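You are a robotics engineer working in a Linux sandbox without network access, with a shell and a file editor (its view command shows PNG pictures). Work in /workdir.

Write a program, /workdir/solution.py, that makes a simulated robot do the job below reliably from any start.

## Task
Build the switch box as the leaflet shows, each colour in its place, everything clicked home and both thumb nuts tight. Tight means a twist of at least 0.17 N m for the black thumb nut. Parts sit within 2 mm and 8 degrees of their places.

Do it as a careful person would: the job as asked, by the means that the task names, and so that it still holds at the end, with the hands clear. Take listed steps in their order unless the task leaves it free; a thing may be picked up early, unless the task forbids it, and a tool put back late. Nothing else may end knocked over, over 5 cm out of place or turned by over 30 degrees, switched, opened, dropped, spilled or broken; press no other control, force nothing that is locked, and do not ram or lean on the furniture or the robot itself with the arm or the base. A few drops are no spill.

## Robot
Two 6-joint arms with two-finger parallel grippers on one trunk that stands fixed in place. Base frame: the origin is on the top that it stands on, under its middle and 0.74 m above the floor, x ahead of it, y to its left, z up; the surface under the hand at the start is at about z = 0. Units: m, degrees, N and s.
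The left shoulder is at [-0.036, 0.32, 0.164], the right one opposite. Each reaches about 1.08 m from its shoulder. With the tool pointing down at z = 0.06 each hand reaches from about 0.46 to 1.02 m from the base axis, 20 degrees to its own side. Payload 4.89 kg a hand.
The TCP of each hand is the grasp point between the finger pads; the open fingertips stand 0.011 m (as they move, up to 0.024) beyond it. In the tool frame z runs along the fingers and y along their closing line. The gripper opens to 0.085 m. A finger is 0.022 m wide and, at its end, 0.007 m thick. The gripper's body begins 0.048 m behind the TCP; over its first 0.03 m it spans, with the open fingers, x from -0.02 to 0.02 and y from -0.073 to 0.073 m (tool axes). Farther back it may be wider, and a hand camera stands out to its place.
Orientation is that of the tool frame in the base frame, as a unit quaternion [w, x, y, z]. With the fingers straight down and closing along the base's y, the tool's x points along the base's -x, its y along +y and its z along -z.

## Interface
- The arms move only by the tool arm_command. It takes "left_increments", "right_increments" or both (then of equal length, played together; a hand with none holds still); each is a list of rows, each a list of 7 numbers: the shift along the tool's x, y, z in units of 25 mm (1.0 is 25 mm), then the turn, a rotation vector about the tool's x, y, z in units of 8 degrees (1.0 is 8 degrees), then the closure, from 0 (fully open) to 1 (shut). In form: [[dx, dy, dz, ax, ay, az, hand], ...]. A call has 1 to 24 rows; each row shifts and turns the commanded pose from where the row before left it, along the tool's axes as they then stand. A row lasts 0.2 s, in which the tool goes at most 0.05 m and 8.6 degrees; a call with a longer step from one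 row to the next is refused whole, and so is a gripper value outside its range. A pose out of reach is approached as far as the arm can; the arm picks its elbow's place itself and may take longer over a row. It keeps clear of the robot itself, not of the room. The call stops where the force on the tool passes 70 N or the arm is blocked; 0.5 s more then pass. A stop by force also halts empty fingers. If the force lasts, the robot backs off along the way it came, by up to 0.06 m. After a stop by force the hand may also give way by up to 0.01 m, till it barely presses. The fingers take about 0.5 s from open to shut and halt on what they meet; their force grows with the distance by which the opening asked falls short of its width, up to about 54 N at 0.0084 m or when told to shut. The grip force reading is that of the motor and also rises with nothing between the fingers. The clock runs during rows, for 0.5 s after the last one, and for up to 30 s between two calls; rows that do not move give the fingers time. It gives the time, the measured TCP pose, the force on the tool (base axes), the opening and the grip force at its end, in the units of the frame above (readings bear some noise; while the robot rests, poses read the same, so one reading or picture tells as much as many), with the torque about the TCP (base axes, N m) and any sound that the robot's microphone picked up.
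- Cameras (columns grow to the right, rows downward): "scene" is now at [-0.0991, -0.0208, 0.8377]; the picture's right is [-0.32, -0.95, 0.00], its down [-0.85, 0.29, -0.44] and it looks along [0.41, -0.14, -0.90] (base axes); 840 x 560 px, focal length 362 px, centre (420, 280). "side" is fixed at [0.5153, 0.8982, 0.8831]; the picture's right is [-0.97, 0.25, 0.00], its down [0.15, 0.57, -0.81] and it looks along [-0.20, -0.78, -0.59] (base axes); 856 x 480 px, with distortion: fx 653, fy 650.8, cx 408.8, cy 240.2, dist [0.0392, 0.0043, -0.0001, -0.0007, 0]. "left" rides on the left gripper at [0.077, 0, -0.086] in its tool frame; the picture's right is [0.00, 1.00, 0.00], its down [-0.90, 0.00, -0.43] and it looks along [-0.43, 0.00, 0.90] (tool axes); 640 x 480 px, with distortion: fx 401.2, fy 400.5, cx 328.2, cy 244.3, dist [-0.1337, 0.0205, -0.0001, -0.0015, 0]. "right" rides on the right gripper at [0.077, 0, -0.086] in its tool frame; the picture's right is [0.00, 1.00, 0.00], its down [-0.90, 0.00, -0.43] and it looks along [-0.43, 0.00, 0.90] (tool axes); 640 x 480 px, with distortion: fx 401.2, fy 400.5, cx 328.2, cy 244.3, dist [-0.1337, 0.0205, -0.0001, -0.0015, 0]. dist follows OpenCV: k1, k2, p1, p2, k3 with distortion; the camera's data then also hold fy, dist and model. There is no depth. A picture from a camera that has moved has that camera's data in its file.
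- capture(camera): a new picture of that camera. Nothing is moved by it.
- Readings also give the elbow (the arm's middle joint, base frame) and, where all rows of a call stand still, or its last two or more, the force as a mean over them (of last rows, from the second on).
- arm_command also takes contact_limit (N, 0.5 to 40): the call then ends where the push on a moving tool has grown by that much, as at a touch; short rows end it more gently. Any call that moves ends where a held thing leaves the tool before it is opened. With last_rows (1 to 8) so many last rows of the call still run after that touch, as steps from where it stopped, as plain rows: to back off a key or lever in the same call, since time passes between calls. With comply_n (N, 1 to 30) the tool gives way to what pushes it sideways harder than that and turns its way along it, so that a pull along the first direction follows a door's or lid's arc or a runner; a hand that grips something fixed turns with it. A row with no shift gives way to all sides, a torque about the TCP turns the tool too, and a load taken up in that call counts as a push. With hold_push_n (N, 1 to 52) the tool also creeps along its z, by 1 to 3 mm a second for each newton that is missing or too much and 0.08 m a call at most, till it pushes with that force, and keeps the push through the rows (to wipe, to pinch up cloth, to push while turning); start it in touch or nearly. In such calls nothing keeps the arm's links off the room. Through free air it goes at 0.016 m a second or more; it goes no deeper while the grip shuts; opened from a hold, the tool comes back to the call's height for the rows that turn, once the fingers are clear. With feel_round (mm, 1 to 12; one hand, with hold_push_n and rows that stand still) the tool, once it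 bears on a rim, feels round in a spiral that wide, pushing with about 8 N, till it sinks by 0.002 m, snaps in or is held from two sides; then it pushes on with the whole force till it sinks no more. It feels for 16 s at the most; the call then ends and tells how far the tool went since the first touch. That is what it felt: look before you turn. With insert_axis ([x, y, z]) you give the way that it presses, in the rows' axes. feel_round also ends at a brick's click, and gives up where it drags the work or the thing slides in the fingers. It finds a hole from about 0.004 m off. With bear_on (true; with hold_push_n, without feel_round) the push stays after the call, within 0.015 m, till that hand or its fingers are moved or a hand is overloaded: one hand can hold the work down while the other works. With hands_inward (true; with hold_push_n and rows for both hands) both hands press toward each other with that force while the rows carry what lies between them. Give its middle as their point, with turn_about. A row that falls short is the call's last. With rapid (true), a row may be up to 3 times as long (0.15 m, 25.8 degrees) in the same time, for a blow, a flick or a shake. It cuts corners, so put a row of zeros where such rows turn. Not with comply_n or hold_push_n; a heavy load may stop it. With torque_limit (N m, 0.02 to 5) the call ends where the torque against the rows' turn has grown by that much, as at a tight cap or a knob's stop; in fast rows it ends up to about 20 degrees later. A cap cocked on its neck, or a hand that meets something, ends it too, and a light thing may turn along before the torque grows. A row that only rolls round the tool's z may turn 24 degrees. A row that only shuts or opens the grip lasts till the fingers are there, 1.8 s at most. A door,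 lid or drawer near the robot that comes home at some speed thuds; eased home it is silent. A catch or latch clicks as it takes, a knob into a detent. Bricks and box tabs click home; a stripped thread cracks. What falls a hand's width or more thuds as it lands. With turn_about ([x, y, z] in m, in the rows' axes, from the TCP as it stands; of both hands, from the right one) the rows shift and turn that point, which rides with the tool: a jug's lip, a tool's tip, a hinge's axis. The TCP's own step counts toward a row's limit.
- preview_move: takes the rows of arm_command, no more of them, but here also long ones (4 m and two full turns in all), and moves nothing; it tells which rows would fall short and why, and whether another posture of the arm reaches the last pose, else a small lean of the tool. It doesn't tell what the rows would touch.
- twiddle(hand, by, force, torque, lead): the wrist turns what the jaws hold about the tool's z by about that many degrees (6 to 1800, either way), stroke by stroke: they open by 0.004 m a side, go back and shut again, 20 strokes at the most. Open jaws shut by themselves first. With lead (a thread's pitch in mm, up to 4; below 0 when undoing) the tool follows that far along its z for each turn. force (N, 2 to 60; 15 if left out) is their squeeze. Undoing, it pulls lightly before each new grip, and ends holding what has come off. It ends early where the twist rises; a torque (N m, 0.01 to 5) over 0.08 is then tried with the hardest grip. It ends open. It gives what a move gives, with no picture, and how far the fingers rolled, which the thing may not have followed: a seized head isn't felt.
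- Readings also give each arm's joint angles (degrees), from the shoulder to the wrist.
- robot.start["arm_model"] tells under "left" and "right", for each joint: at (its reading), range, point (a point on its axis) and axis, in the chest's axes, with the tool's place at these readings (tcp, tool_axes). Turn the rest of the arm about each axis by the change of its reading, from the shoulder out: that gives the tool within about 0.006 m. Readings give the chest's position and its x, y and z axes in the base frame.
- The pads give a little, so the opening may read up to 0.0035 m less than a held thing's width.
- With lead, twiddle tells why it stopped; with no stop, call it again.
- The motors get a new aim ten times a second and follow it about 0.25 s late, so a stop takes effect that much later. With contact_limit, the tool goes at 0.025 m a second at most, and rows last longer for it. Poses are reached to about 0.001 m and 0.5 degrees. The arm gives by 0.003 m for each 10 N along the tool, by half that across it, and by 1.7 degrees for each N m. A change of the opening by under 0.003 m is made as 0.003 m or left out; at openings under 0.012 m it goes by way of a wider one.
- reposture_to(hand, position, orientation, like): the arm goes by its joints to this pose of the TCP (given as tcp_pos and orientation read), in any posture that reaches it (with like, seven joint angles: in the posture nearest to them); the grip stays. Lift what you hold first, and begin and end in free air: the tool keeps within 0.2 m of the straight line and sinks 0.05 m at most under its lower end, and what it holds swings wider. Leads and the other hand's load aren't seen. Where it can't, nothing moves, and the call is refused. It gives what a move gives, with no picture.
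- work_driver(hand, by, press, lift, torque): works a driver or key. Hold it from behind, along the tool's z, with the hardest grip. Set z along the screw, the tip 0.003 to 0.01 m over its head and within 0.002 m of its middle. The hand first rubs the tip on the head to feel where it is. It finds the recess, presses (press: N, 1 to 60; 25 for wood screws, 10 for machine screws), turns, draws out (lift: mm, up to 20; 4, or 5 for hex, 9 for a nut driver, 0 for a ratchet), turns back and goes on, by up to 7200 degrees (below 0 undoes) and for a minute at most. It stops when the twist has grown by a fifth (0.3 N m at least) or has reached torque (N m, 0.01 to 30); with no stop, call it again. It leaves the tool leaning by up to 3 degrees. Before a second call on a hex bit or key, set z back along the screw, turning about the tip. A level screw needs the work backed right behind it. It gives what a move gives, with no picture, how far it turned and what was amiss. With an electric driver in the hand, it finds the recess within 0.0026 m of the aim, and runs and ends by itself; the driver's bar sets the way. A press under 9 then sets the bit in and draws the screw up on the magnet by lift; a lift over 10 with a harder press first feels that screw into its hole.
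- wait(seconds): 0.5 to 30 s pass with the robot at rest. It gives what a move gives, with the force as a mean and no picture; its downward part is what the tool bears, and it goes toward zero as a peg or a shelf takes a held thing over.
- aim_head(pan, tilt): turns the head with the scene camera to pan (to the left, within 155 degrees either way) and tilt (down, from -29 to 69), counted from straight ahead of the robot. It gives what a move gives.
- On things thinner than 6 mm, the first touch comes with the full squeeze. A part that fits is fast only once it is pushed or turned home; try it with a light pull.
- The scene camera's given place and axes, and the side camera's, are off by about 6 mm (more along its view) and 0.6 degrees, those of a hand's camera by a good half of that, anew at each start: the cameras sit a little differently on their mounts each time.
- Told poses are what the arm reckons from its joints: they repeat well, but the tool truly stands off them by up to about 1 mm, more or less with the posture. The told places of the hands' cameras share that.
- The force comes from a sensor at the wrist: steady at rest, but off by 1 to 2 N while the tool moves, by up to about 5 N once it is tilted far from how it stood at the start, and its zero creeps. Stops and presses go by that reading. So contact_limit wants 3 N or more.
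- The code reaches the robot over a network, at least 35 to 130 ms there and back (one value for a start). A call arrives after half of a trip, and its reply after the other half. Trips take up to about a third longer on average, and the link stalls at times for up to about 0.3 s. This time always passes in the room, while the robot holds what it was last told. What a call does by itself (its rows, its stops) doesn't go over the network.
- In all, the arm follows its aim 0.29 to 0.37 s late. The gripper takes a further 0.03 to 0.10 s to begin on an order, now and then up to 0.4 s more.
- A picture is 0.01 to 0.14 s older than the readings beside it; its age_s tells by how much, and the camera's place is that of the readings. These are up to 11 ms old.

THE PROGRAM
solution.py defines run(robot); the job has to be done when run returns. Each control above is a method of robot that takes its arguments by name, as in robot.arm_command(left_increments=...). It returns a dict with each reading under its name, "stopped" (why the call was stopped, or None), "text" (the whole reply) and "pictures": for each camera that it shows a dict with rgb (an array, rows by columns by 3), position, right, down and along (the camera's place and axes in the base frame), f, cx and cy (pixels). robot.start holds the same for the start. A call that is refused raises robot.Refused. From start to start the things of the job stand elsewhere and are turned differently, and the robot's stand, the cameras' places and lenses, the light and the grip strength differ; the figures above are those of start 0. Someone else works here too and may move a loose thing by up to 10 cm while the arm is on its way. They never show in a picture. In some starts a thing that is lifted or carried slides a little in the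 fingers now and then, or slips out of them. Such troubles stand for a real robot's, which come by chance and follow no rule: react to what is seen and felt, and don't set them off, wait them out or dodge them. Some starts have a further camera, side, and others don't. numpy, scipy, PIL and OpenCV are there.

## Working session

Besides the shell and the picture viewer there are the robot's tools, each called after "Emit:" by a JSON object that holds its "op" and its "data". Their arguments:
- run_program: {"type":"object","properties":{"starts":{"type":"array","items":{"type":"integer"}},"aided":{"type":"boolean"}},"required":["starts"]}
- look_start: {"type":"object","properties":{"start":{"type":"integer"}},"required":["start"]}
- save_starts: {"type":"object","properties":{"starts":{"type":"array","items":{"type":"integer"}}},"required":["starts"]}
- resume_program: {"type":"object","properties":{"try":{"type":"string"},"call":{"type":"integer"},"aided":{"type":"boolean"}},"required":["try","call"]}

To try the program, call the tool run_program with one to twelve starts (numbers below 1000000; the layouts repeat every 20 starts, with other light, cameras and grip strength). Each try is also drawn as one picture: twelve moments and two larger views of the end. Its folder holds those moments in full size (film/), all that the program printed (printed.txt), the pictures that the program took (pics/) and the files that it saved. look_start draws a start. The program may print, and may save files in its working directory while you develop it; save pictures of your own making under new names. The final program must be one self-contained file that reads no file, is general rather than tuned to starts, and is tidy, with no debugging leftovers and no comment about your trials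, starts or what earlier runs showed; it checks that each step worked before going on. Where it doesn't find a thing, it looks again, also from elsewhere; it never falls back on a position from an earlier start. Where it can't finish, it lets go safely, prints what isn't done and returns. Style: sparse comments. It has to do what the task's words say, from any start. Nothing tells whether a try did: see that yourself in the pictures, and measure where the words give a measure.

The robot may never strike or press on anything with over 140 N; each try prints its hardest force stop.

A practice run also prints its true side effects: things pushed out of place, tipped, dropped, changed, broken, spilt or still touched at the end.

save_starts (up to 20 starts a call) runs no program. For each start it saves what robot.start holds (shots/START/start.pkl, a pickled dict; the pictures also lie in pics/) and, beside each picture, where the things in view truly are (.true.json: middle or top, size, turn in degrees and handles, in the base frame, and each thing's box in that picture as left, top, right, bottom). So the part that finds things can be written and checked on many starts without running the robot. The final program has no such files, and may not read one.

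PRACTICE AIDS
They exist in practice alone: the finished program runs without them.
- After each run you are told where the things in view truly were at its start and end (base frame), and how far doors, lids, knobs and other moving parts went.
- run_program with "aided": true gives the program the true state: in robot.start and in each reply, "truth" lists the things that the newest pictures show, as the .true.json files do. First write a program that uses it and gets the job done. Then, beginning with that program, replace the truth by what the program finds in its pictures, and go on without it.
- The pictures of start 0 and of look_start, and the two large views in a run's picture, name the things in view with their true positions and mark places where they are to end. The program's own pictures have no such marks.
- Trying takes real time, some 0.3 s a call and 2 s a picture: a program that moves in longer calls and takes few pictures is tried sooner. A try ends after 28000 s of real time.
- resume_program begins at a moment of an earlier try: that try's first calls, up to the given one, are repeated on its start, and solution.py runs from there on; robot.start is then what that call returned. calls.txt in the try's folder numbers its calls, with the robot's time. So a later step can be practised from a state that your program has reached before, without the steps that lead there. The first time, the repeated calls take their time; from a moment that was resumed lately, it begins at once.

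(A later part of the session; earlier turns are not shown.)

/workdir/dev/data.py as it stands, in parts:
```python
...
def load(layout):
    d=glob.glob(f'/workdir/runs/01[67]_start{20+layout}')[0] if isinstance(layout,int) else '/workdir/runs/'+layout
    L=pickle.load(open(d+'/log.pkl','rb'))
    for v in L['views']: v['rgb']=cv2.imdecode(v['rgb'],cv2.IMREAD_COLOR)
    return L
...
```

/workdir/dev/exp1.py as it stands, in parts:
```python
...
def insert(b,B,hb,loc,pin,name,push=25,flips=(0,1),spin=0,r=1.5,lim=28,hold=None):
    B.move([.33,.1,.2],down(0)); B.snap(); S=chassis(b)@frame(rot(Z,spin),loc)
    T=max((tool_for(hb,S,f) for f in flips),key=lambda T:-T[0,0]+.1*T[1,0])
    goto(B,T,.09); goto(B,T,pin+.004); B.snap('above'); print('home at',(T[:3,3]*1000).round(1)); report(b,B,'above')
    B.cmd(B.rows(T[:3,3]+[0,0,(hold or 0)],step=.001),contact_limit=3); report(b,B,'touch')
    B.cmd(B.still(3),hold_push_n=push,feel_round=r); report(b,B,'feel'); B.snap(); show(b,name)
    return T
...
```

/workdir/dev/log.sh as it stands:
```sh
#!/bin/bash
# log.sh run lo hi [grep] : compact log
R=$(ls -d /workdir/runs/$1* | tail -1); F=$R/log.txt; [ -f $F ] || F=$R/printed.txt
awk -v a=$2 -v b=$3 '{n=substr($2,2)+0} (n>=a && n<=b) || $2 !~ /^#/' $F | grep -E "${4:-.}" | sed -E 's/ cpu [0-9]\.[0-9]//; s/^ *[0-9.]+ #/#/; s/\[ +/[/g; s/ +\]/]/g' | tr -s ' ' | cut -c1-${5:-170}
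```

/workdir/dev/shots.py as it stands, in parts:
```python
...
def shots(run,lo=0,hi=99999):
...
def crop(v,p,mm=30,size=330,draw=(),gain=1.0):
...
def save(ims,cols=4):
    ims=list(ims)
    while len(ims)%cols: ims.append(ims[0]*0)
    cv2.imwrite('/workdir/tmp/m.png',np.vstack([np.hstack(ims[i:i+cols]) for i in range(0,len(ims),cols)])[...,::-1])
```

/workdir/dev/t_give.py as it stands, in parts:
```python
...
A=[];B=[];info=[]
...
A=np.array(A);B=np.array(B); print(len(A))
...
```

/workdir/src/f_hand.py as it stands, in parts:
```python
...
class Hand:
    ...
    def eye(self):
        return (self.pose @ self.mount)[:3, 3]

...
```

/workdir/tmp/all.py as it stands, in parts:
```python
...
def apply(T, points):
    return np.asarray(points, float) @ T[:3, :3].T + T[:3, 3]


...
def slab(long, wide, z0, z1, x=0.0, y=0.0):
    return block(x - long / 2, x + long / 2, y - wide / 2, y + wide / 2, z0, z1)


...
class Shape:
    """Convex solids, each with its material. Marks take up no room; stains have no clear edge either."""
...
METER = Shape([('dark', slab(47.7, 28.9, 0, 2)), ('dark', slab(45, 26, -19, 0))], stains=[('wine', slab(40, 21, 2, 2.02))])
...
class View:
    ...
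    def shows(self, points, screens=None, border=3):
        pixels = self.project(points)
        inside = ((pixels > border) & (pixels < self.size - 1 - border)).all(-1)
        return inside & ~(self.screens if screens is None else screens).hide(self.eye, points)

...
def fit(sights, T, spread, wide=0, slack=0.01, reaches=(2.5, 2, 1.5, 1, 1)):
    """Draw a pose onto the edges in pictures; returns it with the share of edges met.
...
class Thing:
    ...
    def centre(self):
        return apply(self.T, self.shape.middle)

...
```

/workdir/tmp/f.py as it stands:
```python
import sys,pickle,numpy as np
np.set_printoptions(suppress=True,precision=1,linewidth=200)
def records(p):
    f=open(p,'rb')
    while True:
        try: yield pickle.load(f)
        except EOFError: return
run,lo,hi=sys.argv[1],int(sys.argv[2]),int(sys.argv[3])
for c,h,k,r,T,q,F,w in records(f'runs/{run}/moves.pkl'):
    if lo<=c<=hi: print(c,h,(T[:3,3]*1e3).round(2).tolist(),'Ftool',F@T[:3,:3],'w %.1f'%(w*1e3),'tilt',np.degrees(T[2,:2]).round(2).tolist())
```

Emit:
{"op": "resume_program", "data": {"try": "021_start27", "call": 239, "aided": true}}

```text
start 27: the program ran to its end; ended at 327 s after 14 calls; force stops 1, the hardest at 86 N; side effects: none; picture: runs/023_start27/film.png
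truly, at the start (base frame, m): steel chassis middle [0.252, 0.184, 0.036], turned -169.0 degrees; grey cover middle [0.364, 0.415, 0.028], turned -14.0 degrees; brown blade fuse middle [0.455, -0.005, 0.002], turned -48.0 degrees; red blade fuse middle [0.236, -0.247, 0.002], turned -17.0 degrees; blue blade fuse middle [0.525, -0.199, 0.002], turned -77.0 degrees; yellow blade fuse middle [0.443, 0.128, 0.002], turned -101.0 degrees; plug-in relay middle [0.361, 0.089, 0.008], turned -20.0 degrees; black thumb nut middle [0.436, -0.159, 0.008], turned -99.0 degrees; black thumb nut middle [0.458, 0.071, 0.008], turned 47.0 degrees; panel voltmeter middle [0.381, -0.29, 0.011], turned -162.0 degrees; red rocker switch middle [0.172, -0.012, 0.007], turned 34.0 degrees; green rocker switch middle [0.448, -0.054, 0.007], turned -81.0 degrees; yellow rocker switch middle [0.303, 0.046, 0.007], turned 87.0 degrees; blue rocker switch middle [0.245, -0.013, 0.007], turned -19.0 degrees; red pilot lamp middle [0.253, -0.294, 0.006], turned 114.0 degrees; green pilot lamp middle [0.2, 0.056, 0.006], turned 140.0 degrees
truly, at the end (base frame, m): steel chassis middle [0.249, 0.184, 0.036], turned -169.0 degrees; grey cover middle [0.364, 0.415, 0.028], turned -14.0 degrees; brown blade fuse middle [0.189, 0.172, 0.017], turned -169.0 degrees; red blade fuse middle [0.236, 0.182, 0.017], turned -169.0 degrees; blue blade fuse middle [0.259, 0.186, 0.017], turned -169.0 degrees; yellow blade fuse middle [0.212, 0.176, 0.017], turned -169.0 degrees; plug-in relay middle [0.361, 0.089, 0.008], turned -20.0 degrees; black thumb nut middle [0.436, -0.159, 0.008], turned -99.0 degrees; black thumb nut middle [0.458, 0.071, 0.008], turned 47.0 degrees; panel voltmeter middle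 [0.381, -0.29, 0.011], turned -162.0 degrees; red rocker switch middle [0.172, -0.012, 0.007], turned 34.0 degrees; green rocker switch middle [0.448, -0.054, 0.007], turned -81.0 degrees; yellow rocker switch middle [0.303, 0.046, 0.007], turned 87.0 degrees; blue rocker switch middle [0.245, -0.013, 0.007], turned -19.0 degrees; red pilot lamp middle [0.253, -0.294, 0.006], turned 114.0 degrees; green pilot lamp middle [0.2, 0.056, 0.006], turned 140.0 degrees
```

```bash
cd /workdir && dev/log.sh 023_start27 0 999 "" 250; python3 tmp/f.py 023_start27 0 999; python3 tmp/f.py 021_start27 238 240
```

```text
#240 TRUE [-0.8 0.3 3.1] 0.0 2 [0.249, 0.184, 0.036]
#250 ! stopped in row 2 (left hand): the force on the tool passed its limit at 86 N (the readings are from after the stop); the commanded heard: snap
#250 bear 5.0:3(-0,0) 4.4:14(-0,3) 4.2:26(-0,3) 3.9:35(-1,4) 3.7:46(-1,3) 1.0:3(-0,-1)*
#251 left -0.94 side [-0.72 -0.05] F [-0.4 -0.4 0.3]
#251 press left brown fuse -> (True,-0.942)
#251 (True, np.float64(-0.9423943969269696))
#253 TRUE [-0.8 0.3 0.1] 0.0 0 [0.249, 0.184, 0.036]
#253 END cpu 1
241 left [190.1, 171.7, 67.7] Ftool [-0.3 -0.1  0.3] w 0.0 tilt [0.02, -0.16]
242 left [190.3, 171.7, 56.8] Ftool [-0.   0.5  0.2] w 0.0 tilt [0.02, -0.16]
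243 left [190.2, 171.7, 56.9] Ftool [-0.1  0.6 -0.1] w 0.0 tilt [0.0, 0.0]
244 left [190.3, 171.6, 56.0] Ftool [-0.1  0.3 -0.5] w 0.0 tilt [0.02, -0.16]
245 left [190.1, 171.7, 53.8] Ftool [ 0.5  0.2 -3.6] w 0.0 tilt [0.0, 0.0]
246 left [191.1, 171.9, 53.2] Ftool [  3.1   0.8 -15. ] w 0.0 tilt [0.07, 0.09]
247 left [191.3, 172.0, 53.0] Ftool [  2.6   0.7 -26.3] w 0.0 tilt [-0.03, 0.32]
248 left [191.9, 171.6, 52.7] Ftool [  4.4  -0.1 -35.4] w 0.0 tilt [0.31, 0.2]
249 left [192.1, 171.7, 52.5] Ftool [  3.4   0.4 -46.7] w 0.0 tilt [0.29, 0.36]
250 left [190.8, 172.0, 49.8] Ftool [-0.8  0.  -3.2] w 0.0 tilt [-0.02, 0.16]
251 left [190.7, 172.0, 49.9] Ftool [-0.3 -0.5 -0.3] w 0.0 tilt [-0.02, 0.16]
252 left [190.6, 172.3, 99.4] Ftool [ 0.1 -0.2  0.2] w 0.0 tilt [-0.03, 0.32]
238 left [190.1, 171.3, 53.6] Ftool [ 0.5  0.4 -4.1] w 0.0 tilt [0.0, 0.0]
239 left [190.1, 171.5, 107.7] Ftool [0.1 0.5 0.5] w 0.0 tilt [-0.16, -0.02]
240 left [86.4, 844.6, 324.2] Ftool [-0.3 -0.7  0.3] w 0.0 tilt [-0.06, 0.1]
```

```bash
cd /workdir && cat >> dev/t_give.py <<'E'
print('-----')
for kj in ([.5,.5,.5,2,2],[.25,.25,.25,2,2],[.25,.25,.25,1,1],[.3,.3,.3,2.5,2.5],[.1,.38,0,1.8,1.5]):
    r=B-A[...,:5]@np.array(kj)*1e-3
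    k=np.linalg.lstsq(A[...,5:7].reshape(-1,2),r.ravel(),rcond=None)[0]; res=(r-A[...,5:7]@k)*1e3
    big=np.array([abs(x[3][2])>15 for x in info])
    print(kj,k*1e3,res.std(0),res[big].std(0))
E
export OMP_NUM_THREADS=1; python3 dev/t_give.py | sed -n '/-----/,$p'
```

```text
-----
[0.5, 0.5, 0.5, 2, 2] [0.22 0.3 ] [0.6  0.57 0.74] [0.47 0.69 0.76]
[0.25, 0.25, 0.25, 2, 2] [0.3  0.15] [0.36 0.37 0.7 ] [0.23 0.42 0.78]
[0.25, 0.25, 0.25, 1, 1] [0.31 0.12] [0.31 0.31 0.69] [0.29 0.37 0.78]
[0.3, 0.3, 0.3, 2.5, 2.5] [0.29 0.19] [0.44 0.44 0.68] [0.28 0.51 0.68]
[0.1, 0.38, 0, 1.8, 1.5] [0.3  0.06] [0.32 0.28 0.65] [0.41 0.35 0.58]
```

```bash
cd /workdir && export OMP_NUM_THREADS=1; dev/log.sh 021_start22 268 660 "=====|left |bear|TRUE|twist|!|enter|TROUBLE" 140 | cut -c1-140 | awk '!/twist/ || NR%3==0' | head -70; cat > tmp/v.py <<'E'
import sys; sys.path.insert(0,'dev')
from shots import *
vs=shots('021_start22',600,645)
ims=[]
for v in vs:
    m=v.by['meter']
    if v.shows(m.centre[None]).all(): ims.append(crop(v,m.centre,32,440,gain=1.6)); 
vs=shots('021_start22',729,729); m=vs[0].by['meter']; ims.append(crop(vs[0],apply(m.T,[0,0,0]),32,440,gain=1.6))
print(len(ims)); save(ims[-6:],3)
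E
python3 tmp/v.py
```

```text
#268 any_pick cover -> pick left w56.0 o81.0 tilt0 p[-0. 0. 56.]
#276 pick_up cover -> left
#277 gauge left 1 merit 0.68 change [-0.6 -0.08 -0.06 0.34 -0.1 0.16] w 55.9
#283 gauge left 1 merit 0.63 change [-0.02 -0.03 0. 0.01 0.01 -0.] w 55.9
#288 gauge left 2 merit 0.75 change [0.63 -0.11 0.82 -0.36 -0.03 -0.02] w 55.9
#292 left 13.23 side [0.19 -0.3] F [0.7 -0.3 0.7]
#296 left 9.33 side [-0.21 0.39] F [0.1 -0.3 0.]
#296 enter left cover -> True
#296 left 9.33 side [-0.21 0.39] F [0.1 -0.3 0.]
#297 left 2.73 side [-0.51 0.29] F [0.5 -0.7 0.6]
#299 ===== cover [304. 142. 35.]
#299 any_pick cover -> pick left w56.0 o81.0 tilt0 p[-0. 0. 56.]
#301 any_pick cover -> pick left w56.0 o81.0 tilt0 p[-0. 0. 56.]
#309 pick_up cover -> left
#310 gauge left 1 merit 0.67 change [-0.01 -0.18 0.18 0.8 0.01 0.14] w 55.9
#314 gauge left 1 merit 0.61 change [-0. -0.05 0. -0.02 0.02 0.] w 55.9
#320 gauge left 2 merit 0.73 change [-0.26 0.72 0.61 -0.62 0.06 0.11] w 55.9
#324 left 9.56 side [0.32 0.15] F [0.2 -0.3 -0.6]
#324 enter left cover -> True
#324 left 9.56 side [0.32 0.15] F [0.2 -0.3 -0.6]
#325 left 0.66 side [0.12 0.25] F [0.3 0.3 0.4]
#328 TRUE [0. 0. 0.7] 0.0 0
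#328 ===== first nut [222. -110. 8.]
#328 any_pick first nut -> pick left w24.7 o35.7 tilt0 p[-0. 0. 31.2]
#330 any_pick first nut -> pick left w24.7 o35.7 tilt0 p[-0. 0. 31.2]
#338 pick_up first nut -> left
#339 gauge left 1 merit 0.81 change [-0.24 -0.01 0.06 0.01 0.33 0.] w 24.8
#342 gauge left 1 merit 0.73 change [-0.13 0. 0.19 -0.05 0.07 0.] w 24.8
#346 gauge left 2 merit 0.61 change [0.56 -0.03 -0.74 0.11 -0.11 -0.] w 24.8
#350 left 7.35 side [0.23 -0.22] F [0.3 -0.3 0.6]
#350 enter left first nut -> True
#350 left 7.35 side [0.23 -0.22] F [0.3 -0.3 0.6]
#351 left 4.75 side [0.13 0.08] F [0.2 0.9 5.7]
#355 ! fingers rolled: 900.0
#358 ! fingers rolled: 900.0
#361 ! the twist at the wrist rose to the torque asked for fingers rolled: 367.0
#370 bear 3.0:10 2.9:21 2.8:24
#374 twist 0.070 F [-6. 2.5 23.4] j6 -11 z 91.70
#386 twist 0.120 F [-3.7 2.8 21.5] j6 -35 z 91.20
#398 twist 0.163 F [-3.3 1.8 20.1] j6 -59 z 89.80
#410 twist 0.247 F [1. -0.4 9.9] j6 -83 z 87.80
#422 twist 0.053 F [2.5 0.7 4.1] j6 -107 z 85.90
#434 twist 0.077 F [2. 1.1 5.1] j6 -131 z 85.50
#436 screw_down left first nut -> None
#438 TRUE [182.8 -126.5 -60.3] 122.0 0
#438 TRUE [-0. -0.3 0.7] 247.0 0
#438 ===== second nut [178. 52. 8.]
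#459 left 7.10 side [-0.25 -0.02] F [-0.2 -0.4 -0.5]
#459 enter right second nut -> True
#459 left 7.10 side [-0.25 -0.02] F [-0.2 -0.4 -0.5]
#460 left 4.70 side [-0.04 0.27] F [-0.4 -1.4 5.2]
#464 ! fingers rolled: 900.0
#467 ! fingers rolled: 900.0
#475 twist 0.003 F [-0.2 -0.8 -0.9] j6 11 z 92.50
#479 bear 3.0:7 2.9:17 2.9:26
#487 twist 0.110 F [-5. -6. 20.5] j6 26 z 92.20
#499 twist 0.177 F [-3.4 -4.8 21.2] j6 50 z 91.50
#511 twist 0.230 F [-0.2 -4.1 16.3] j6 74 z 90.30
#523 twist 0.197 F [0.9 -0.2 11.] j6 98 z 88.30
#535 twist 0.083 F [0.9 1.1 8.6] j6 122 z 86.50
#547 TRUE [0. 0. 0.7] 200.0 0
#547 TRUE [-194. 0. 0.7] 248.0 0
#547 ===== meter [309. -44. 24.]
#569 left 15.83 side [-0.28 -0.25] F [-0.5 -0.3 -0.2]
#569 enter right meter -> True
#574 bear 6.9:-0 2.4:-1 0.2:-0 0.2:0 0.0:2
#584 ! heard: snap
#584 bear 6.6:-0 4.6:4 4.4:10 3.9:19 3.1:26*
#585 left 1.23 side [-0.65 0.07] F [-0.8 -0.2 0.]
#587 TRUE [0. 0. 3.2] 0.0 0
6
```

View /workdir/tmp/m.png

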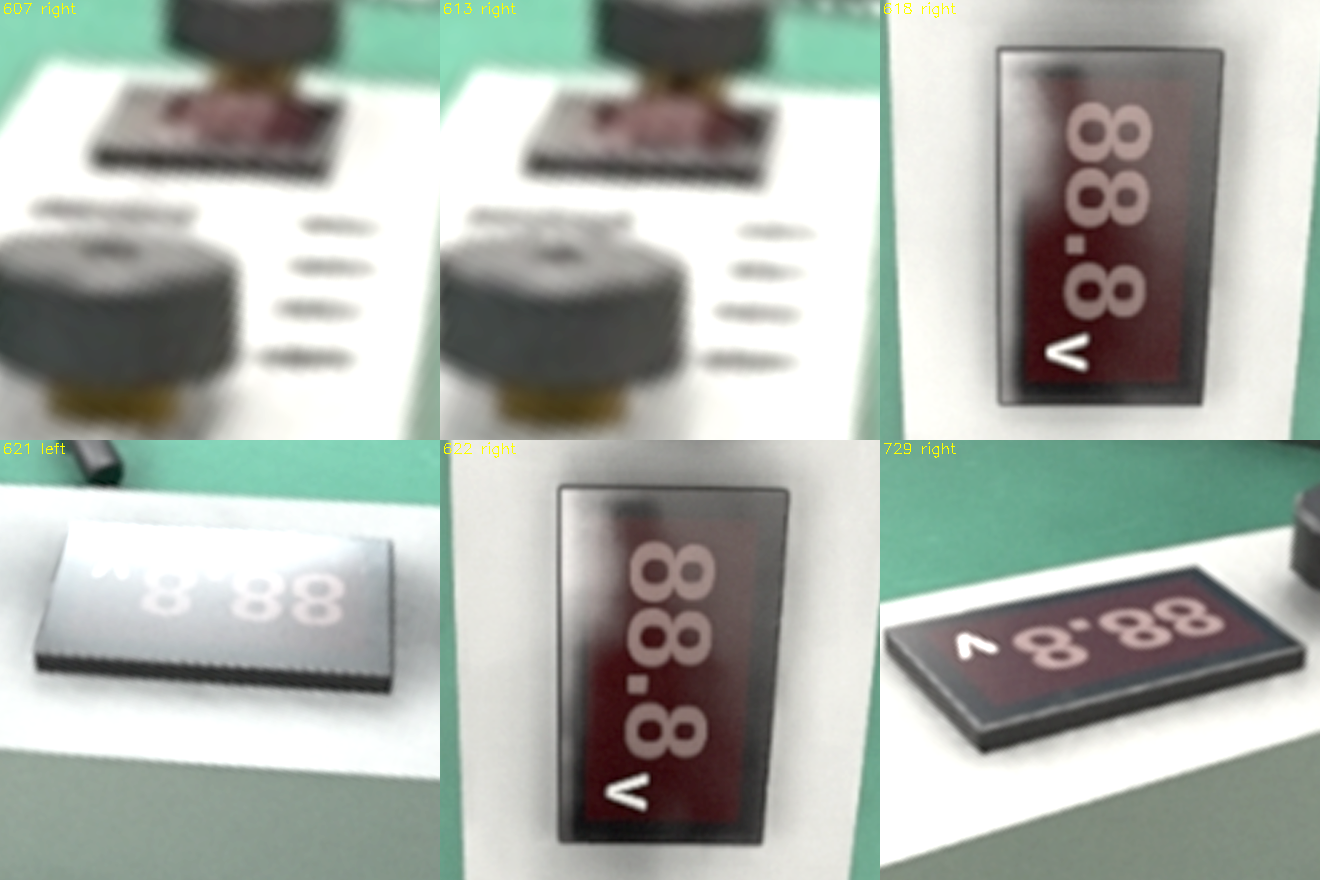

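```bash
cd /workdir && dev/log.sh 021_start22 587 1100 "=====|left |bear|TRUE" 120 | grep -v -E "gauge|pick|suits|hand_over|enter|press" | head -40; python3 - <<'E'
import json,glob
for f in sorted(glob.glob('/workdir/shots/*/pics/*scene*.true.json'))[:5]:
    d=json.load(open(f)); d=d if isinstance(d,list) else d.get('things',d)
    for t in d:
        if 'meter' in t['name'] or f.endswith(sorted(glob.glob('/workdir/shots/*/pics/*scene*.true.json'))[0][-30:]) and any(k in t['name'] for k in('red','cover','chassis','nut')): print({k:v for k,v in t.items() if k!='box'})
E
```

```text
#587 TRUE [0. 0. 3.2] 0.0 0
#587 ===== red rocker [133. -185. 7.]
#626 left 13.19 side [-0.29 0.58] F [-0.8 -0.8 -0.6]
#630 left 10.49 side [-0.09 -0.32] F [-0.2 -0.1 -0.3]
#632 bear 1.8:0 -0.2:-1
#643 bear 5.5:0 2.1:1 1.9:4 1.6:14 1.6:22 0.4:28*
#644 left -0.70 side [0.41 0.33] F [-1.1 -1.5 1.2]
#646 TRUE [0. -0. 1.1] 0.0 0
#646 ===== green rocker [409. 175. 7.]
#680 left 10.00 side [0.15 0.15] F [0. 0.1 0.6]
#683 bear 1.3:1 0.4:1 -0.5:0
#693 bear 6.1:0 3.0:3 2.7:12 2.4:20 1.3:29*
#694 left -0.05 side [-0.02 0.2] F [-0.4 -1.1 2.8]
#696 TRUE [0. -0. 1.1] 1.0 0
#696 ===== yellow rocker [68. 61. 7.]
#746 left 12.69 side [0.39 0.05] F [0.3 0.5 0.5]
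#750 left 10.39 side [0.19 0.15] F [-0.2 0. 0.5]
#752 bear 1.2:0 -0.0:0
#762 bear 5.7:0 2.6:4 2.4:8 2.1:19 1.1:28*
#763 left -0.29 side [0.59 -0.15] F [0.9 0. 2.3]
#765 TRUE [0. -0. 1.1] 0.0 0
#765 ===== blue rocker [434. 236. 7.]
#800 left 10.42 side [-0.1 -0.03] F [-0.8 -0.9 -0.7]
#802 bear 1.4:-0 -0.3:-0
#812 bear 5.4:-1 2.3:2 1.9:7 1.7:15 0.6:22*
#813 left -0.85 side [-0.34 -0.03] F [-1.1 -0.9 1.5]
#815 TRUE [0. -0. 1.1] 0.0 0
#815 ===== red lamp [456. 182. 6.]
#849 left 13.12 side [-0.37 -0.07] F [-0.2 -0.4 0.5]
#855 bear 10.9:1 6.8:1 3.1:0 2.8:9 2.6:20 1.4:27*
#859 TRUE [0. 0. 0.5] 265.0 0
#859 ===== green lamp [180. 149. 6.]
#891 left 13.21 side [0.46 -0.17] F [-0.6 -0.2 0.6]
#897 bear 10.7:1 7.0:1 2.7:1 2.2:6 2.4:18 1.4:27*
#901 TRUE [0. 0. 0.5] 193.0 0
#901 ===== yellow lamp [198. -257. 6.]
#936 left 13.52 side [-0.13 -0.17] F [0.3 -0.8 -0.1]
#941 bear 10.9:-1 7.3:-0 3.1:-1 2.6:4 1.4:9*
#945 TRUE [0. 0. 0.5] 2.0 0
#945 ===== blue lamp [227. 154. 6.]
{'name': 'steel chassis', 'centre': [0.348, -0.152, 0.036], 'size': [0.25, 0.06, 0.072], 'yaw': 95.0, 'tilt': 0, 'foot_top_z': [0.0, 0.072]}
{'name': 'grey cover', 'centre': [0.208, 0.186, 0.028], 'size': [0.22, 0.056, 0.056], 'yaw': 56.0, 'tilt': 0, 'foot_top_z': [0.0, 0.056]}
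{'name': 'black thumb nut', 'centre': [0.263, -0.336, 0.021], 'size': [0.025, 0.025, 0.016], 'yaw': -103.0, 'tilt': 0, 'foot_top_z': [0.013, 0.029]}
{'name': 'black thumb nut', 'centre': [0.403, -0.574, 0.008], 'size': [0.025, 0.025, 0.016], 'yaw': -20.0, 'tilt': 0, 'foot_top_z': [0.0, 0.016]}
{'name': 'panel voltmeter', 'centre': [0.226, -0.518, 0.011], 'size': [0.048, 0.029, 0.021], 'yaw': 97.0, 'tilt': 0, 'foot_top_z': [0.0, 0.021]}
{'name': 'red rocker switch', 'centre': [0.422, -0.267, 0.007], 'size': [0.015, 0.021, 0.028], 'yaw': 27.0, 'tilt': 84, 'foot_top_z': [-0.002, 0.016]}
{'name': 'red pilot lamp', 'centre': [0.26, -0.051, 0.006], 'size': [0.013, 0.013, 0.028], 'yaw': 26.0, 'tilt': 84, 'foot_top_z': [-0.002, 0.014]}
{'name': 'panel voltmeter', 'centre': [0.299, -0.257, 0.024], 'size': [0.048, 0.029, 0.021], 'yaw': -50.0, 'tilt': 0, 'foot_top_z': [0.013, 0.034]}
{'name': 'panel voltmeter', 'centre': [0.417, -0.312, 0.011], 'size': [0.048, 0.029, 0.021], 'yaw': 165.0, 'tilt': 0, 'foot_top_z': [0.0, 0.021]}
{'name': 'panel voltmeter', 'centre': [0.304, -0.277, 0.024], 'size': [0.048, 0.029, 0.021], 'yaw': 129.0, 'tilt': 0, 'foot_top_z': [0.013, 0.034]}
{'name': 'panel voltmeter', 'centre': [0.36, -0.137, 0.024], 'size': [0.048, 0.029, 0.021], 'yaw': -105.0, 'tilt': 0, 'foot_top_z': [0.013, 0.034]}
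```

```bash
cd /workdir && export OMP_NUM_THREADS=1; cat > tmp/v.py <<'E'
import sys; sys.path.insert(0,'dev')
from shots import *
vs=shots('021_start22',549,568)
ims=[]
for v in vs:
    m=v.by['meter']
    if v.shows(m.centre[None]).all(): ims.append(crop(v,m.centre,34,440,gain=1.6,draw=[(METER,m.T)]if 0 else ())); 
print(len(ims)); 
v=vs[-2]; m=v.by['meter']; ims.append(crop(v,m.centre,34,440,gain=1.6,draw=[(METER,m.T)]))
save(ims[-6:],3)
for call in (621,729,675):
    v=shots('021_start22',call,call)[0]; m=v.by['meter']
    for t in (2,2.5,3,3.5,4,4.5):
        sh=Shape([('dark', slab(47.7, 28.9, 0, t))])
        T,s=fit([(v,sh,np.eye(4),v.screens)],m.T,(2,2,2,.3,.3,1),8); print(call,t,round(s,2),end=' | ')
    print()
E
python3 tmp/v.py
```

```text
5
621 2 0.58 | 621 2.5 0.75 | 621 3 0.8 | 621 3.5 0.85 | 621 4 0.85 | 621 4.5 0.79 | 
729 2 0.7 | 729 2.5 0.65 | 729 3 0.89 | 729 3.5 0.95 | 729 4 0.9 | 729 4.5 0.89 | 
675 2 0.6 | 675 2.5 0.65 | 675 3 0.9 | 675 3.5 0.94 | 675 4 0.89 | 675 4.5 0.9 | 
```

View /workdir/tmp/m.png

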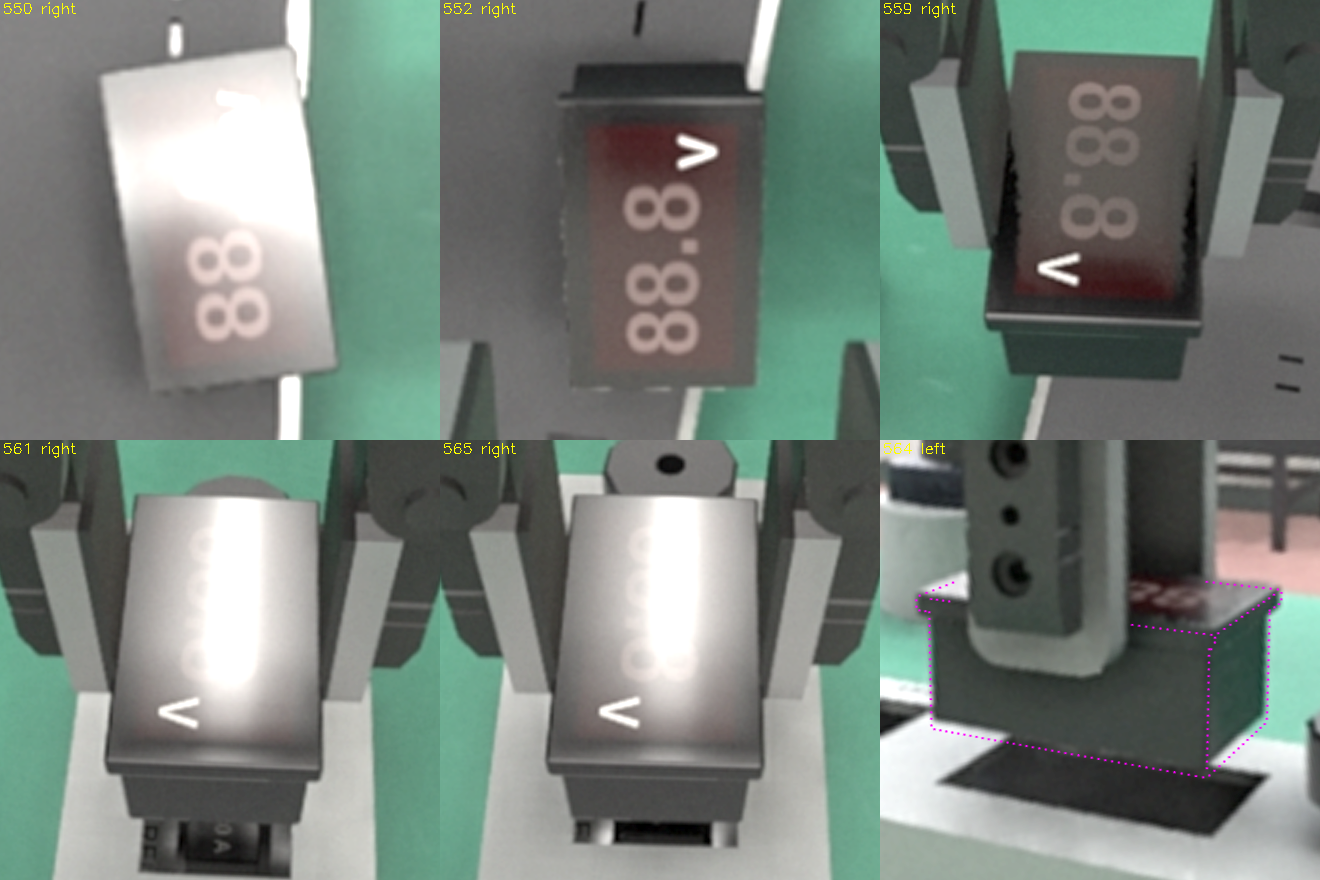

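```bash
cd /workdir && dev/log.sh 021_start22 283 302 "" 170; python3 tmp/f.py 021_start22 289 299; for r in 021_start22 021_start24 021_start27; do echo $r; dev/log.sh $r 0 2000 "None|TROUBLE|False" 100 | grep -v -E "suits|yields" | head -20; done; cat dev/fake.py
```

```text
#283 gauge left 1 merit 0.63 change [-0.02 -0.03 0. 0.01 0.01 -0.] w 55.9
#288 register 0.53 [-1.5 -1.38 -0.47 -0.01 -0.03 -0.48]
#288 register 0.56 [-0.39 -1.14 0.12 0.21 0.09 -0.12]
#288 gauge left 2 merit 0.75 change [0.63 -0.11 0.82 -0.36 -0.03 -0.02] w 55.9
#292 left 13.23 side [0.19 -0.3] F [0.7 -0.3 0.7]
#296 left 9.33 side [-0.21 0.39] F [0.1 -0.3 0.]
#296 enter left cover -> True
#296 left 9.33 side [-0.21 0.39] F [0.1 -0.3 0.]
#297 left 2.73 side [-0.51 0.29] F [0.5 -0.7 0.6]
#299 ===== cover [304. 142. 35.]
#299 any_pick cover -> pick left w56.0 o81.0 tilt0 p[-0. 0. 56.]
#301 any_pick cover -> pick left w56.0 o81.0 tilt0 p[-0. 0. 56.]
289 left [304.2, 140.6, 81.3] Ftool [-0.1  0.3  0.6] w 55.9 tilt [-0.08, -0.24]
290 left [304.0, 140.8, 78.7] Ftool [-0.1  0.   0.4] w 55.9 tilt [-0.16, -0.32]
291 left [304.1, 140.8, 76.1] Ftool [0.2 0.3 0.5] w 55.9 tilt [0.4, -0.41]
292 left [303.8, 140.5, 74.6] Ftool [-0.3  0.7 -0.7] w 55.9 tilt [0.08, -0.41]
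293 left [303.8, 140.5, 74.6] Ftool [-0.6  0.6 -0.7] w 55.9 tilt [0.08, -0.41]
294 left [304.4, 140.6, 77.6] Ftool [-0.3  0.3  0.9] w 55.9 tilt [0.4, -0.41]
295 left [304.0, 140.8, 76.1] Ftool [-0.2 -0.   1. ] w 55.9 tilt [-0.08, 0.24]
296 left [304.5, 140.9, 70.7] Ftool [-0.3  0.1  0. ] w 55.9 tilt [-0.16, 0.16]
297 left [304.4, 141.2, 64.1] Ftool [-0.7  0.5 -0.6] w 55.9 tilt [0.08, 0.24]
298 left [304.4, 141.3, 64.0] Ftool [-0.4  0.1 -0.4] w 63.9 tilt [0.08, 0.24]
299 left [304.1, 141.3, 118.4] Ftool [ 0.   0.1 -0.4] w 63.9 tilt [0.08, 0.24]
021_start22
#34 take_stock -> None cpu 10.7
#61 look right -> None
#200 look right -> None
#436 screw_down left first nut -> None
#545 screw_down right second nut -> None
#709 meeting right yellow rocker -> None
#709 hand_over right yellow rocker -> False
#714 put_down right -> None
021_start24
#34 take_stock -> None cpu 10.5
#59 look right -> None
#123 press right red fuse -> (False,2.648)
021_start27
#34 take_stock -> None cpu 10.5
#45 meeting right blue fuse -> None
#45 hand_over right blue fuse -> False
#50 put_down right -> None
#104 meeting left red fuse -> None
#104 hand_over left red fuse -> False
#109 put_down left -> None
#238 press left brown fuse -> (False,2.758)
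#265 look left -> None cpu 11.1
#290 press right brown fuse -> (False,3.214)
"""Kinematic stand-in: tests planning on the true poses, without pictures."""
import sys,time,traceback; sys.path.insert(0,'dev')
from data import *
import glob,os
code=''.join(open(f).read() for f in sorted(glob.glob('/workdir/src/[a-z]_*.py'))); open('/workdir/tmp/all.py','w').write(code)
exec(compile(code,'/workdir/tmp/all.py','exec'))
np.set_printoptions(suppress=True,precision=2,linewidth=200)
class Fake:
    def __init__(s,start):
        s.start=dict(start); s.now=dict(start); s.now['text']=''; s.now['stopped']=None; s.clock=0
        s.link={h:Linkage(start['arm_model'][h],np.array(start['chest position'])) for h in('left','right')}
        s.T={h:frame(Rotation.from_quat(np.roll(start[h+'_orientation'],-1)).as_matrix(),start[h+'_tcp_pos']) for h in s.link}
    def arm_command(s,**k):
        h='left' if 'left_increments' in k else 'right'; rows=k[h+'_increments']
        for r in rows:
            assert norm(np.array(r[:3]))<=2.0001 and (norm(np.array(r[3:6]))*8<=8.6 or abs(r[5])*8<=24 and abs(r[3])+abs(r[4])<1e-6),r
            s.T[h]=s.T[h]@frame(expm(np.radians(r[3:6])*8),np.array(r[:3])*.025)
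        q=s.link[h].inverse(s.T[h],0); s.clock+=.2*len(rows)+.6
        if not np.isfinite(q).all(): print('   UNREACHABLE',h,s.T[h][:3,3]); q=np.array(s.now[h+'_joint angles'])[[0,1,3,4,5,6]]
        w=.085*(1-rows[-1][6]); w=max(w,s.block.get(h,0))
        s.now.update({h+'_tcp_pos':s.T[h][:3,3].copy(),h+'_orientation':np.roll(Rotation.from_matrix(s.T[h][:3,:3]).as_quat(),1),h+'_joint angles':np.insert(q,2,0),h+'_grip_width':w,'clock':s.clock})
        return dict(s.now)
    def capture(s,camera):
        s.clock+=.1; s.shots+=1
        return dict(s.now,pictures={camera:dict(rgb=np.zeros((480,640,3),np.uint8),f=401,cx=320,cy=240)})
class Blind(Assembler):
    def gauge(s,*a,**k): return 1
    def locate(s,*a,**k): return True
    def confirm(s,*a): return True
    def track(s,v): pass
    def register(s,v,*a): return s.base.T,1
    def screw_down(s,*a): pass
    def grasp(s,thing,pick):
        s.robot.block[pick.hand.name]=pick.width; s.notes.append('%s%.0f'%(pick.hand.name[0],slant((thing.T@inv(pick.grip))[:3,2],-Z))+('n' if pick.opening-pick.width<.007 else '')); return super().grasp(thing,pick)
    def hand_over(s,giver,thing):
        s.robot.block[giver.other.name]=FITS[thing.kind].width*MM; r=super().hand_over(giver,thing); s.notes.append('H' if r else 'h'); s.robot.block[(giver if r else giver.other).name]=0; return r
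    def put_down(s,hand): s.notes.append('PUT'); super().put_down(hand); s.robot.block[hand.name]=0
    def look(s,hand,*a,**k):
        v=super().look(hand,*a,**k)
        if not v: s.notes.append('noview'+('S' if k.get('beside') else ''))
        return v
    def drag(s,*a): s.notes.append('DRAG%.0f'%(norm(a[-1])*1e3)); super().drag(*a)
    def bear_down(s,hand,*a): return True
    def step_aside(s,*a,**k):
        r=super().step_aside(*a,**k); s.notes+=[] if r else ['ASIDEFAIL']; return r
reads_upright=lambda *a:1
def scene(s):
    f='/workdir/tmp/scene%d.pkl'%s
    if not os.path.exists(f):
        L,V,m=calibrated(globals(),s); V=[v for v in V if v.tag=='survey']; b=Assembler(Fake(L['start'])); b.survey=lambda:V; b.take_stock()
        mat=b.mat; mat.spectrum=mat.edges=mat.colour=None; st={k:v for k,v in L['start'].items() if k!='pictures'}
        pickle.dump((st,[t.T for t in b.things],b.furniture.__dict__,mat.__dict__),open(f,'wb'))
    st,Ts,fu,mat=pickle.load(open(f,'rb')); r=Fake(st); r.block={}; r.shots=0; b=Blind(r); b.notes=[]
    for t,T in zip(b.things,Ts): t.T=T
    b.furniture=Boxes(**fu); b.mat=Chart.__new__(Chart); b.mat.__dict__.update(mat); return b
if __name__=='__main__':
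    for s in map(int,sys.argv[1:]):
        import faulthandler; faulthandler.dump_traceback_later(120,exit=True)
        b=scene(s); t0=time.time(); row=[]
        for th in [*b.parts[:5],b.cover,*b.parts[5:]]:
            b.notes=[]
            if th.T is None: row.append(th.name+':MISSING'); continue
            try: b.set_in(th)
            except Trouble as e:
                b.notes.append('TROUBLE '+th.name+' '+str(e)+str(th.centre.round(3))); th.grip=None; th.placed=True; th.T=b.home(th)
                for h in b.hands: h.load=None
            b.robot.block={}; row.append('.'.join(b.notes))
        print(s,'clock %.0f shots %d cpu %.0f |'%(b.robot.clock,b.robot.shots,time.time()-t0),' '.join(row),flush=True)
```

```bash
cd /workdir && dev/log.sh 021_start22 302 310 "" 170;  dev/log.sh 021_start22 270 276 "confirm" 170; python3 - <<'E'
import pickle
f=open('/workdir/runs/021_start22/moves.pkl','rb')
while True:
    try: c,h,k,r,T,q,F,w=pickle.load(f)
    except EOFError: break
    if c in(292,297,325,351): print(c,r,len(k[h+'_increments']))
E
python3 tmp/f.py 021_start22 323 326; cat src/d_view.py | sed -n 1,164p
```

```text
#303 confirm True merit 0.56 0.71 change [-0.5 -0.1 2.6] at [304.5 140.9 35.7] low 7.7 up [-0. -0. 1.]
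#309 pick_up cover -> left
#310 gauge left 1 merit 0.67 change [-0.01 -0.18 0.18 0.8 0.01 0.14] w 55.9
#270 confirm True merit 0.80 0.73 change [0.1 -0. 0.1] at [302. 462.5 28.1] low 0.0 up [-0. -0. 1.]
292 stopped in row 5 (left hand): the force on the tool changed by as much as was asked; the commanded pose now lies on the row's line, as far along as the tool got 6
297 stopped in row 6 (left hand): the force on the tool changed by as much as was asked; the commanded pose now lies on the row's line, as far along as the tool got 6
325 stopped in row 6 (left hand): the force on the tool changed by as much as was asked; the commanded pose now lies on the row's line, as far along as the tool got 6
351 None 3
323 left [304.4, 139.7, 76.4] Ftool [-0.2  0.2  0.5] w 55.9 tilt [0.0, -0.32]
324 left [304.3, 139.5, 70.8] Ftool [-0.3  0.2  0.6] w 55.9 tilt [0.0, -0.32]
325 left [304.4, 139.7, 61.9] Ftool [ 0.3  0.3 -0.4] w 55.9 tilt [0.0, -0.32]
326 left [304.2, 139.7, 61.9] Ftool [ 0.2 -0.3 -0.8] w 63.9 tilt [0.0, -0.32]


# ---------------------------------------------------------------- pictures

def camera_pose(picture):
    u, _, v = np.linalg.svd(np.array([picture['right'], picture['down'], picture['along']], float).T)
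    return frame(u @ v, picture['position'])


class View:
    """A picture with its lens, its place and the boxes that block its sight."""

    def __init__(self, picture, T=None):
        self.rgb = np.ascontiguousarray(picture['rgb'][..., :3])
        self.T = camera_pose(picture) if T is None else T
        self.focal = np.array([picture['f'], picture.get('fy', picture['f'])], float)
        self.centre = np.array([picture['cx'], picture['cy']], float)
        self.dist = np.array(picture.get('dist', [0] * 5), float)
        self.size = np.array(self.rgb.shape[1::-1])
        self.screens = Boxes()
        self.mat = mat_colour([self])

    @property
    def eye(self):
        return self.T[:3, 3]

    def light(self):
        return cv2.GaussianBlur((self.rgb.astype(np.float32) / 255) ** 2.2, (0, 0), 0.6)

    def colour(self):
        """Scaled so that the mat has its usual colour."""
        return cv2.GaussianBlur(self.rgb.astype(np.float32), (0, 0), 0.7) * (np.array([0.545, 1, 0.83]) / self.mat).astype(np.float32)

    def project(self, points):
        q = (np.asarray(points, float) - self.eye) @ self.T[:3, :3]
        depth = np.maximum(q[..., 2], 1e-3)
        x, y = q[..., 0] / depth, q[..., 1] / depth
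        r = np.minimum(x * x + y * y, 2.0)
        k1, k2, p1, p2, k3 = self.dist
        gain = 1 + r * (k1 + r * (k2 + r * k3))
        bent = np.stack([x * gain + 2 * p1 * x * y + p2 * (r + 2 * x * x), y * gain + p1 * (r + 2 * y * y) + 2 * p2 * x * y], -1)
        return bent * self.focal + self.centre

    def shows(self, points, screens=None, border=3):
        pixels = self.project(points)
        inside = ((pixels > border) & (pixels < self.size - 1 - border)).all(-1)
        return inside & ~(self.screens if screens is None else screens).hide(self.eye, points)

    def sample(self, image, pixels, how=cv2.INTER_LINEAR):
        return cv2.remap(image, np.clip(pixels, -9, 9999).astype(np.float32), None, how, borderMode=cv2.BORDER_REPLICATE)


def mat_colour(views):
    rgb = np.concatenate([view.rgb[::8, ::8].reshape(-1, 3) for view in views]).astype(float)
    green = (rgb[:, 1] > 1.25 * rgb[:, 0]) & (rgb[:, 1] > 1.03 * rgb[:, 2]) & (rgb[:, 1] > 40)
    return np.median(rgb[green], 0) if green.sum() > 100 else np.array([60.0, 112, 93])


def outline(view, shape, T, screens):
    """Points on the edges that the view shows, with their normals in the picture and their worth."""
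    eye = apply(inv(T), view.eye)
    front = (shape.normals @ eye > shape.offsets)[shape.sides]
    sharp = dot(*shape.normals[shape.sides.T]) < 0.7
    keep = (front.sum(1) == 1) | (front.all(1) & sharp)
    ends, sides = shape.edges[keep], shape.sides[keep]
    pixels = view.project(apply(T, ends))
    length = np.minimum(norm(pixels[:, 1] - pixels[:, 0]), 900)
    counts = np.ceil(length / max(2.0, length.sum() / 900)).astype(int) * (length > 0.4)
    edge = np.repeat(np.arange(len(ends)), counts)
    share = (np.arange(len(edge)) - (np.cumsum(counts) - counts)[edge] + 0.5) / counts[edge]
    along = (ends[:, 1] - ends[:, 0])[edge]
    points = ends[edge, 0] + share[:, None] * along
    rays = points - eye
    across = unit(cross(along, rays)) * norm(rays)[:, None] / view.focal[0]
    faces = shape.cast(eye, np.concatenate([rays + k * across for k in (-0.03, 0.03, -2, 2)])).reshape(4, -1)
    own = (faces[:2, :, None] == sides[edge]).any((0, 2))
    other = shape.materials[faces[0]] != shape.materials[faces[1]]
    crease = dot(*shape.normals[faces[:2]]) < 0.7
    roomy = (shape.materials[faces[:2]] == shape.materials[faces[2:]]).all(0)
    worth = own * np.where(other, np.where(roomy, 1, 0.4), 0.3 * crease * (faces[:2] == faces[2:]).all(0))
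    worth *= np.minimum((length / np.maximum(counts, 1))[edge] / 2, 1)
    keep = (worth > 0) & view.shows(apply(T, points), screens, 6)
    points, across = points[keep], across[keep]
    normals = unit(view.project(apply(T, points + across)) - view.project(apply(T, points)))
    tangents = unit(view.project(apply(T, points + 0.01 * along[keep])) - view.project(apply(T, points)))
    return points, unit(normals - dot(normals, tangents)[:, None] * tangents), worth[keep]


def steps(view, pixels, normals, reach):
    """Steps in colour along each normal, in half pixels: how far off they lie and how clear they are."""
    offsets = np.arange(-2 * reach - 2, 2 * reach + 3) / 2
    lines = pixels[:, None] + offsets[:, None] * normals[:, None]
    colour = sum(view.sample(view.light, lines + k * normals[:, None, ::-1] * [1, -1], cv2.INTER_CUBIC) for k in (-0.8, 0.8)) / 2
    rise = norm(colour[:, 2:] - colour[:, :-2])
    contrast = (rise / (norm(colour[:, 2:] + colour[:, :-2]) / 2 + 0.25 * view.light[::16, ::16].mean()))[:, 1:-1]
    a, b, c = rise[:, :-2], rise[:, 1:-1], rise[:, 2:]
    places = offsets[2:-2] + 0.25 * np.clip((a - c) / np.minimum(a - 2 * b + c, -1e-9), -1, 1)
    return places, contrast ** 2 / (contrast ** 2 + 0.08 ** 2) * ((b >= a) & (b > c))


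def linearise(sights, T, shifts, reach):
    """For each edge point: its pixels per move of T and per shift or swelling of a picture, its worth and the steps near it."""
    parts = []
    for k, (view, shape, parent, screens) in enumerate(sights):
        points, normals, worth = outline(view, shape, parent @ T, screens)
        if len(points):
            pixels = view.project(apply(parent @ T, points))
            slope = np.stack([dot(view.project(apply(parent @ moved(T, 1e-5 * e), points)) - pixels, normals) for e in (X, Y, Z)], 1) / 1e-5
            arms = (points - sights[0][1].middle) @ T[:3, :3].T
            out = (pixels - pixels.mean(0)) / (norm(pixels.std(0)) + 1)
            J = np.c_[slope, cross(arms, slope), np.kron(np.eye(len(sights))[k], np.c_[normals, dot(out, normals)])]
            parts.append((J, worth, *steps(view, pixels + shifts[3 * k:3 * k + 2] + shifts[3 * k + 2] * out, normals, reach)))
    return [np.concatenate(column) for column in zip(*parts)]


def nudged(T, middle, step):
    R = expm(step[3:]) @ T[:3, :3]
    return frame(R, apply(T, middle) + step[:3] - R @ middle)


def best_jump(J, worth, clear, spread):
    """Try random moves for the one that meets the most steps."""
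    random = np.random.default_rng(0)
    some = random.choice(len(J), 300, p=worth / worth.sum())
    J, clear, middle = J[some], clear[some], clear.shape[1] // 2
    moves = random.normal(size=(2500, 6)) * 1.3
    for blur, jitter in ((5, 0.25), (3.5, 0.12), (2.5, 0.06), (2, 0)):
        table = cv2.GaussianBlur(clear, (0, 1), blur) * blur * 2.5
        cells = np.clip(np.rint(2 * (moves * spread) @ J.T).astype(int) + middle, 0, 2 * middle)
        merit = np.minimum(table, 1)[np.arange(len(J)), cells].mean(1) - 0.004 * (moves ** 2).sum(1)
        best = moves[np.argsort(-merit)[:40]]
        moves = np.r_[best, np.repeat(best, 20, 0) + random.normal(size=(800, 6)) * jitter]
    return best[0] * spread


def fit(sights, T, spread, wide=0, slack=0.01, reaches=(2.5, 2, 1.5, 1, 1)):
    """Draw a pose onto the edges in pictures; returns it with the share of edges met.

    A sight is a view, a shape, the frame that T counts from and the boxes that hide the shape. Spread tells how
    far T may be off along (mm) and about (degrees) that frame's axes. Wide is a first search and slack the error
    of each picture, both in pixels.
    """
    start, middle, share = T, sights[0][1].middle, 0.0
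    shifts = np.zeros(3 * len(sights))
    slack = np.minimum((shifts[::3] + slack)[:, None], (9, 9, 0.25))
    spread = np.r_[np.array(spread, float) * np.repeat([MM, np.pi / 180], 3), slack.ravel()]
    if wide and (found := linearise(sights, T, shifts, wide)):
        T = nudged(T, middle, best_jump(found[0][:, :6], found[1], found[3], spread[:6]))
    for reach in reaches:
        if not (found := linearise(sights, T, shifts, int(2 * reach) + 1)):
            return start, 0.0
        J, worth, places, clear = found
        off = np.r_[apply(T, middle) - apply(start, middle), logm(T[:3, :3] @ start[:3, :3].T), shifts]
        step = np.zeros(len(off))
        for _ in range(4):
            left = places - (J @ step)[:, None]
            pick = np.arange(len(J)), (clear * np.exp(-0.5 * (left / reach) ** 2)).argmax(1)
            weight = worth * clear[pick] / (1 + (left[pick] / (0.7 * reach)) ** 2) ** 2 / reach ** 2
            step = np.linalg.solve((J.T * weight) @ J + np.diag(spread ** -2), (J.T * weight) @ places[pick] - off / spread ** 2)
        T, shifts = nudged(T, middle, step[:6]), shifts + step[6:]
        share = (worth * clear[pick] * np.exp(-0.5 * (left[pick] / 0.7) ** 2)).sum() / worth.sum()
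    return T, share
```

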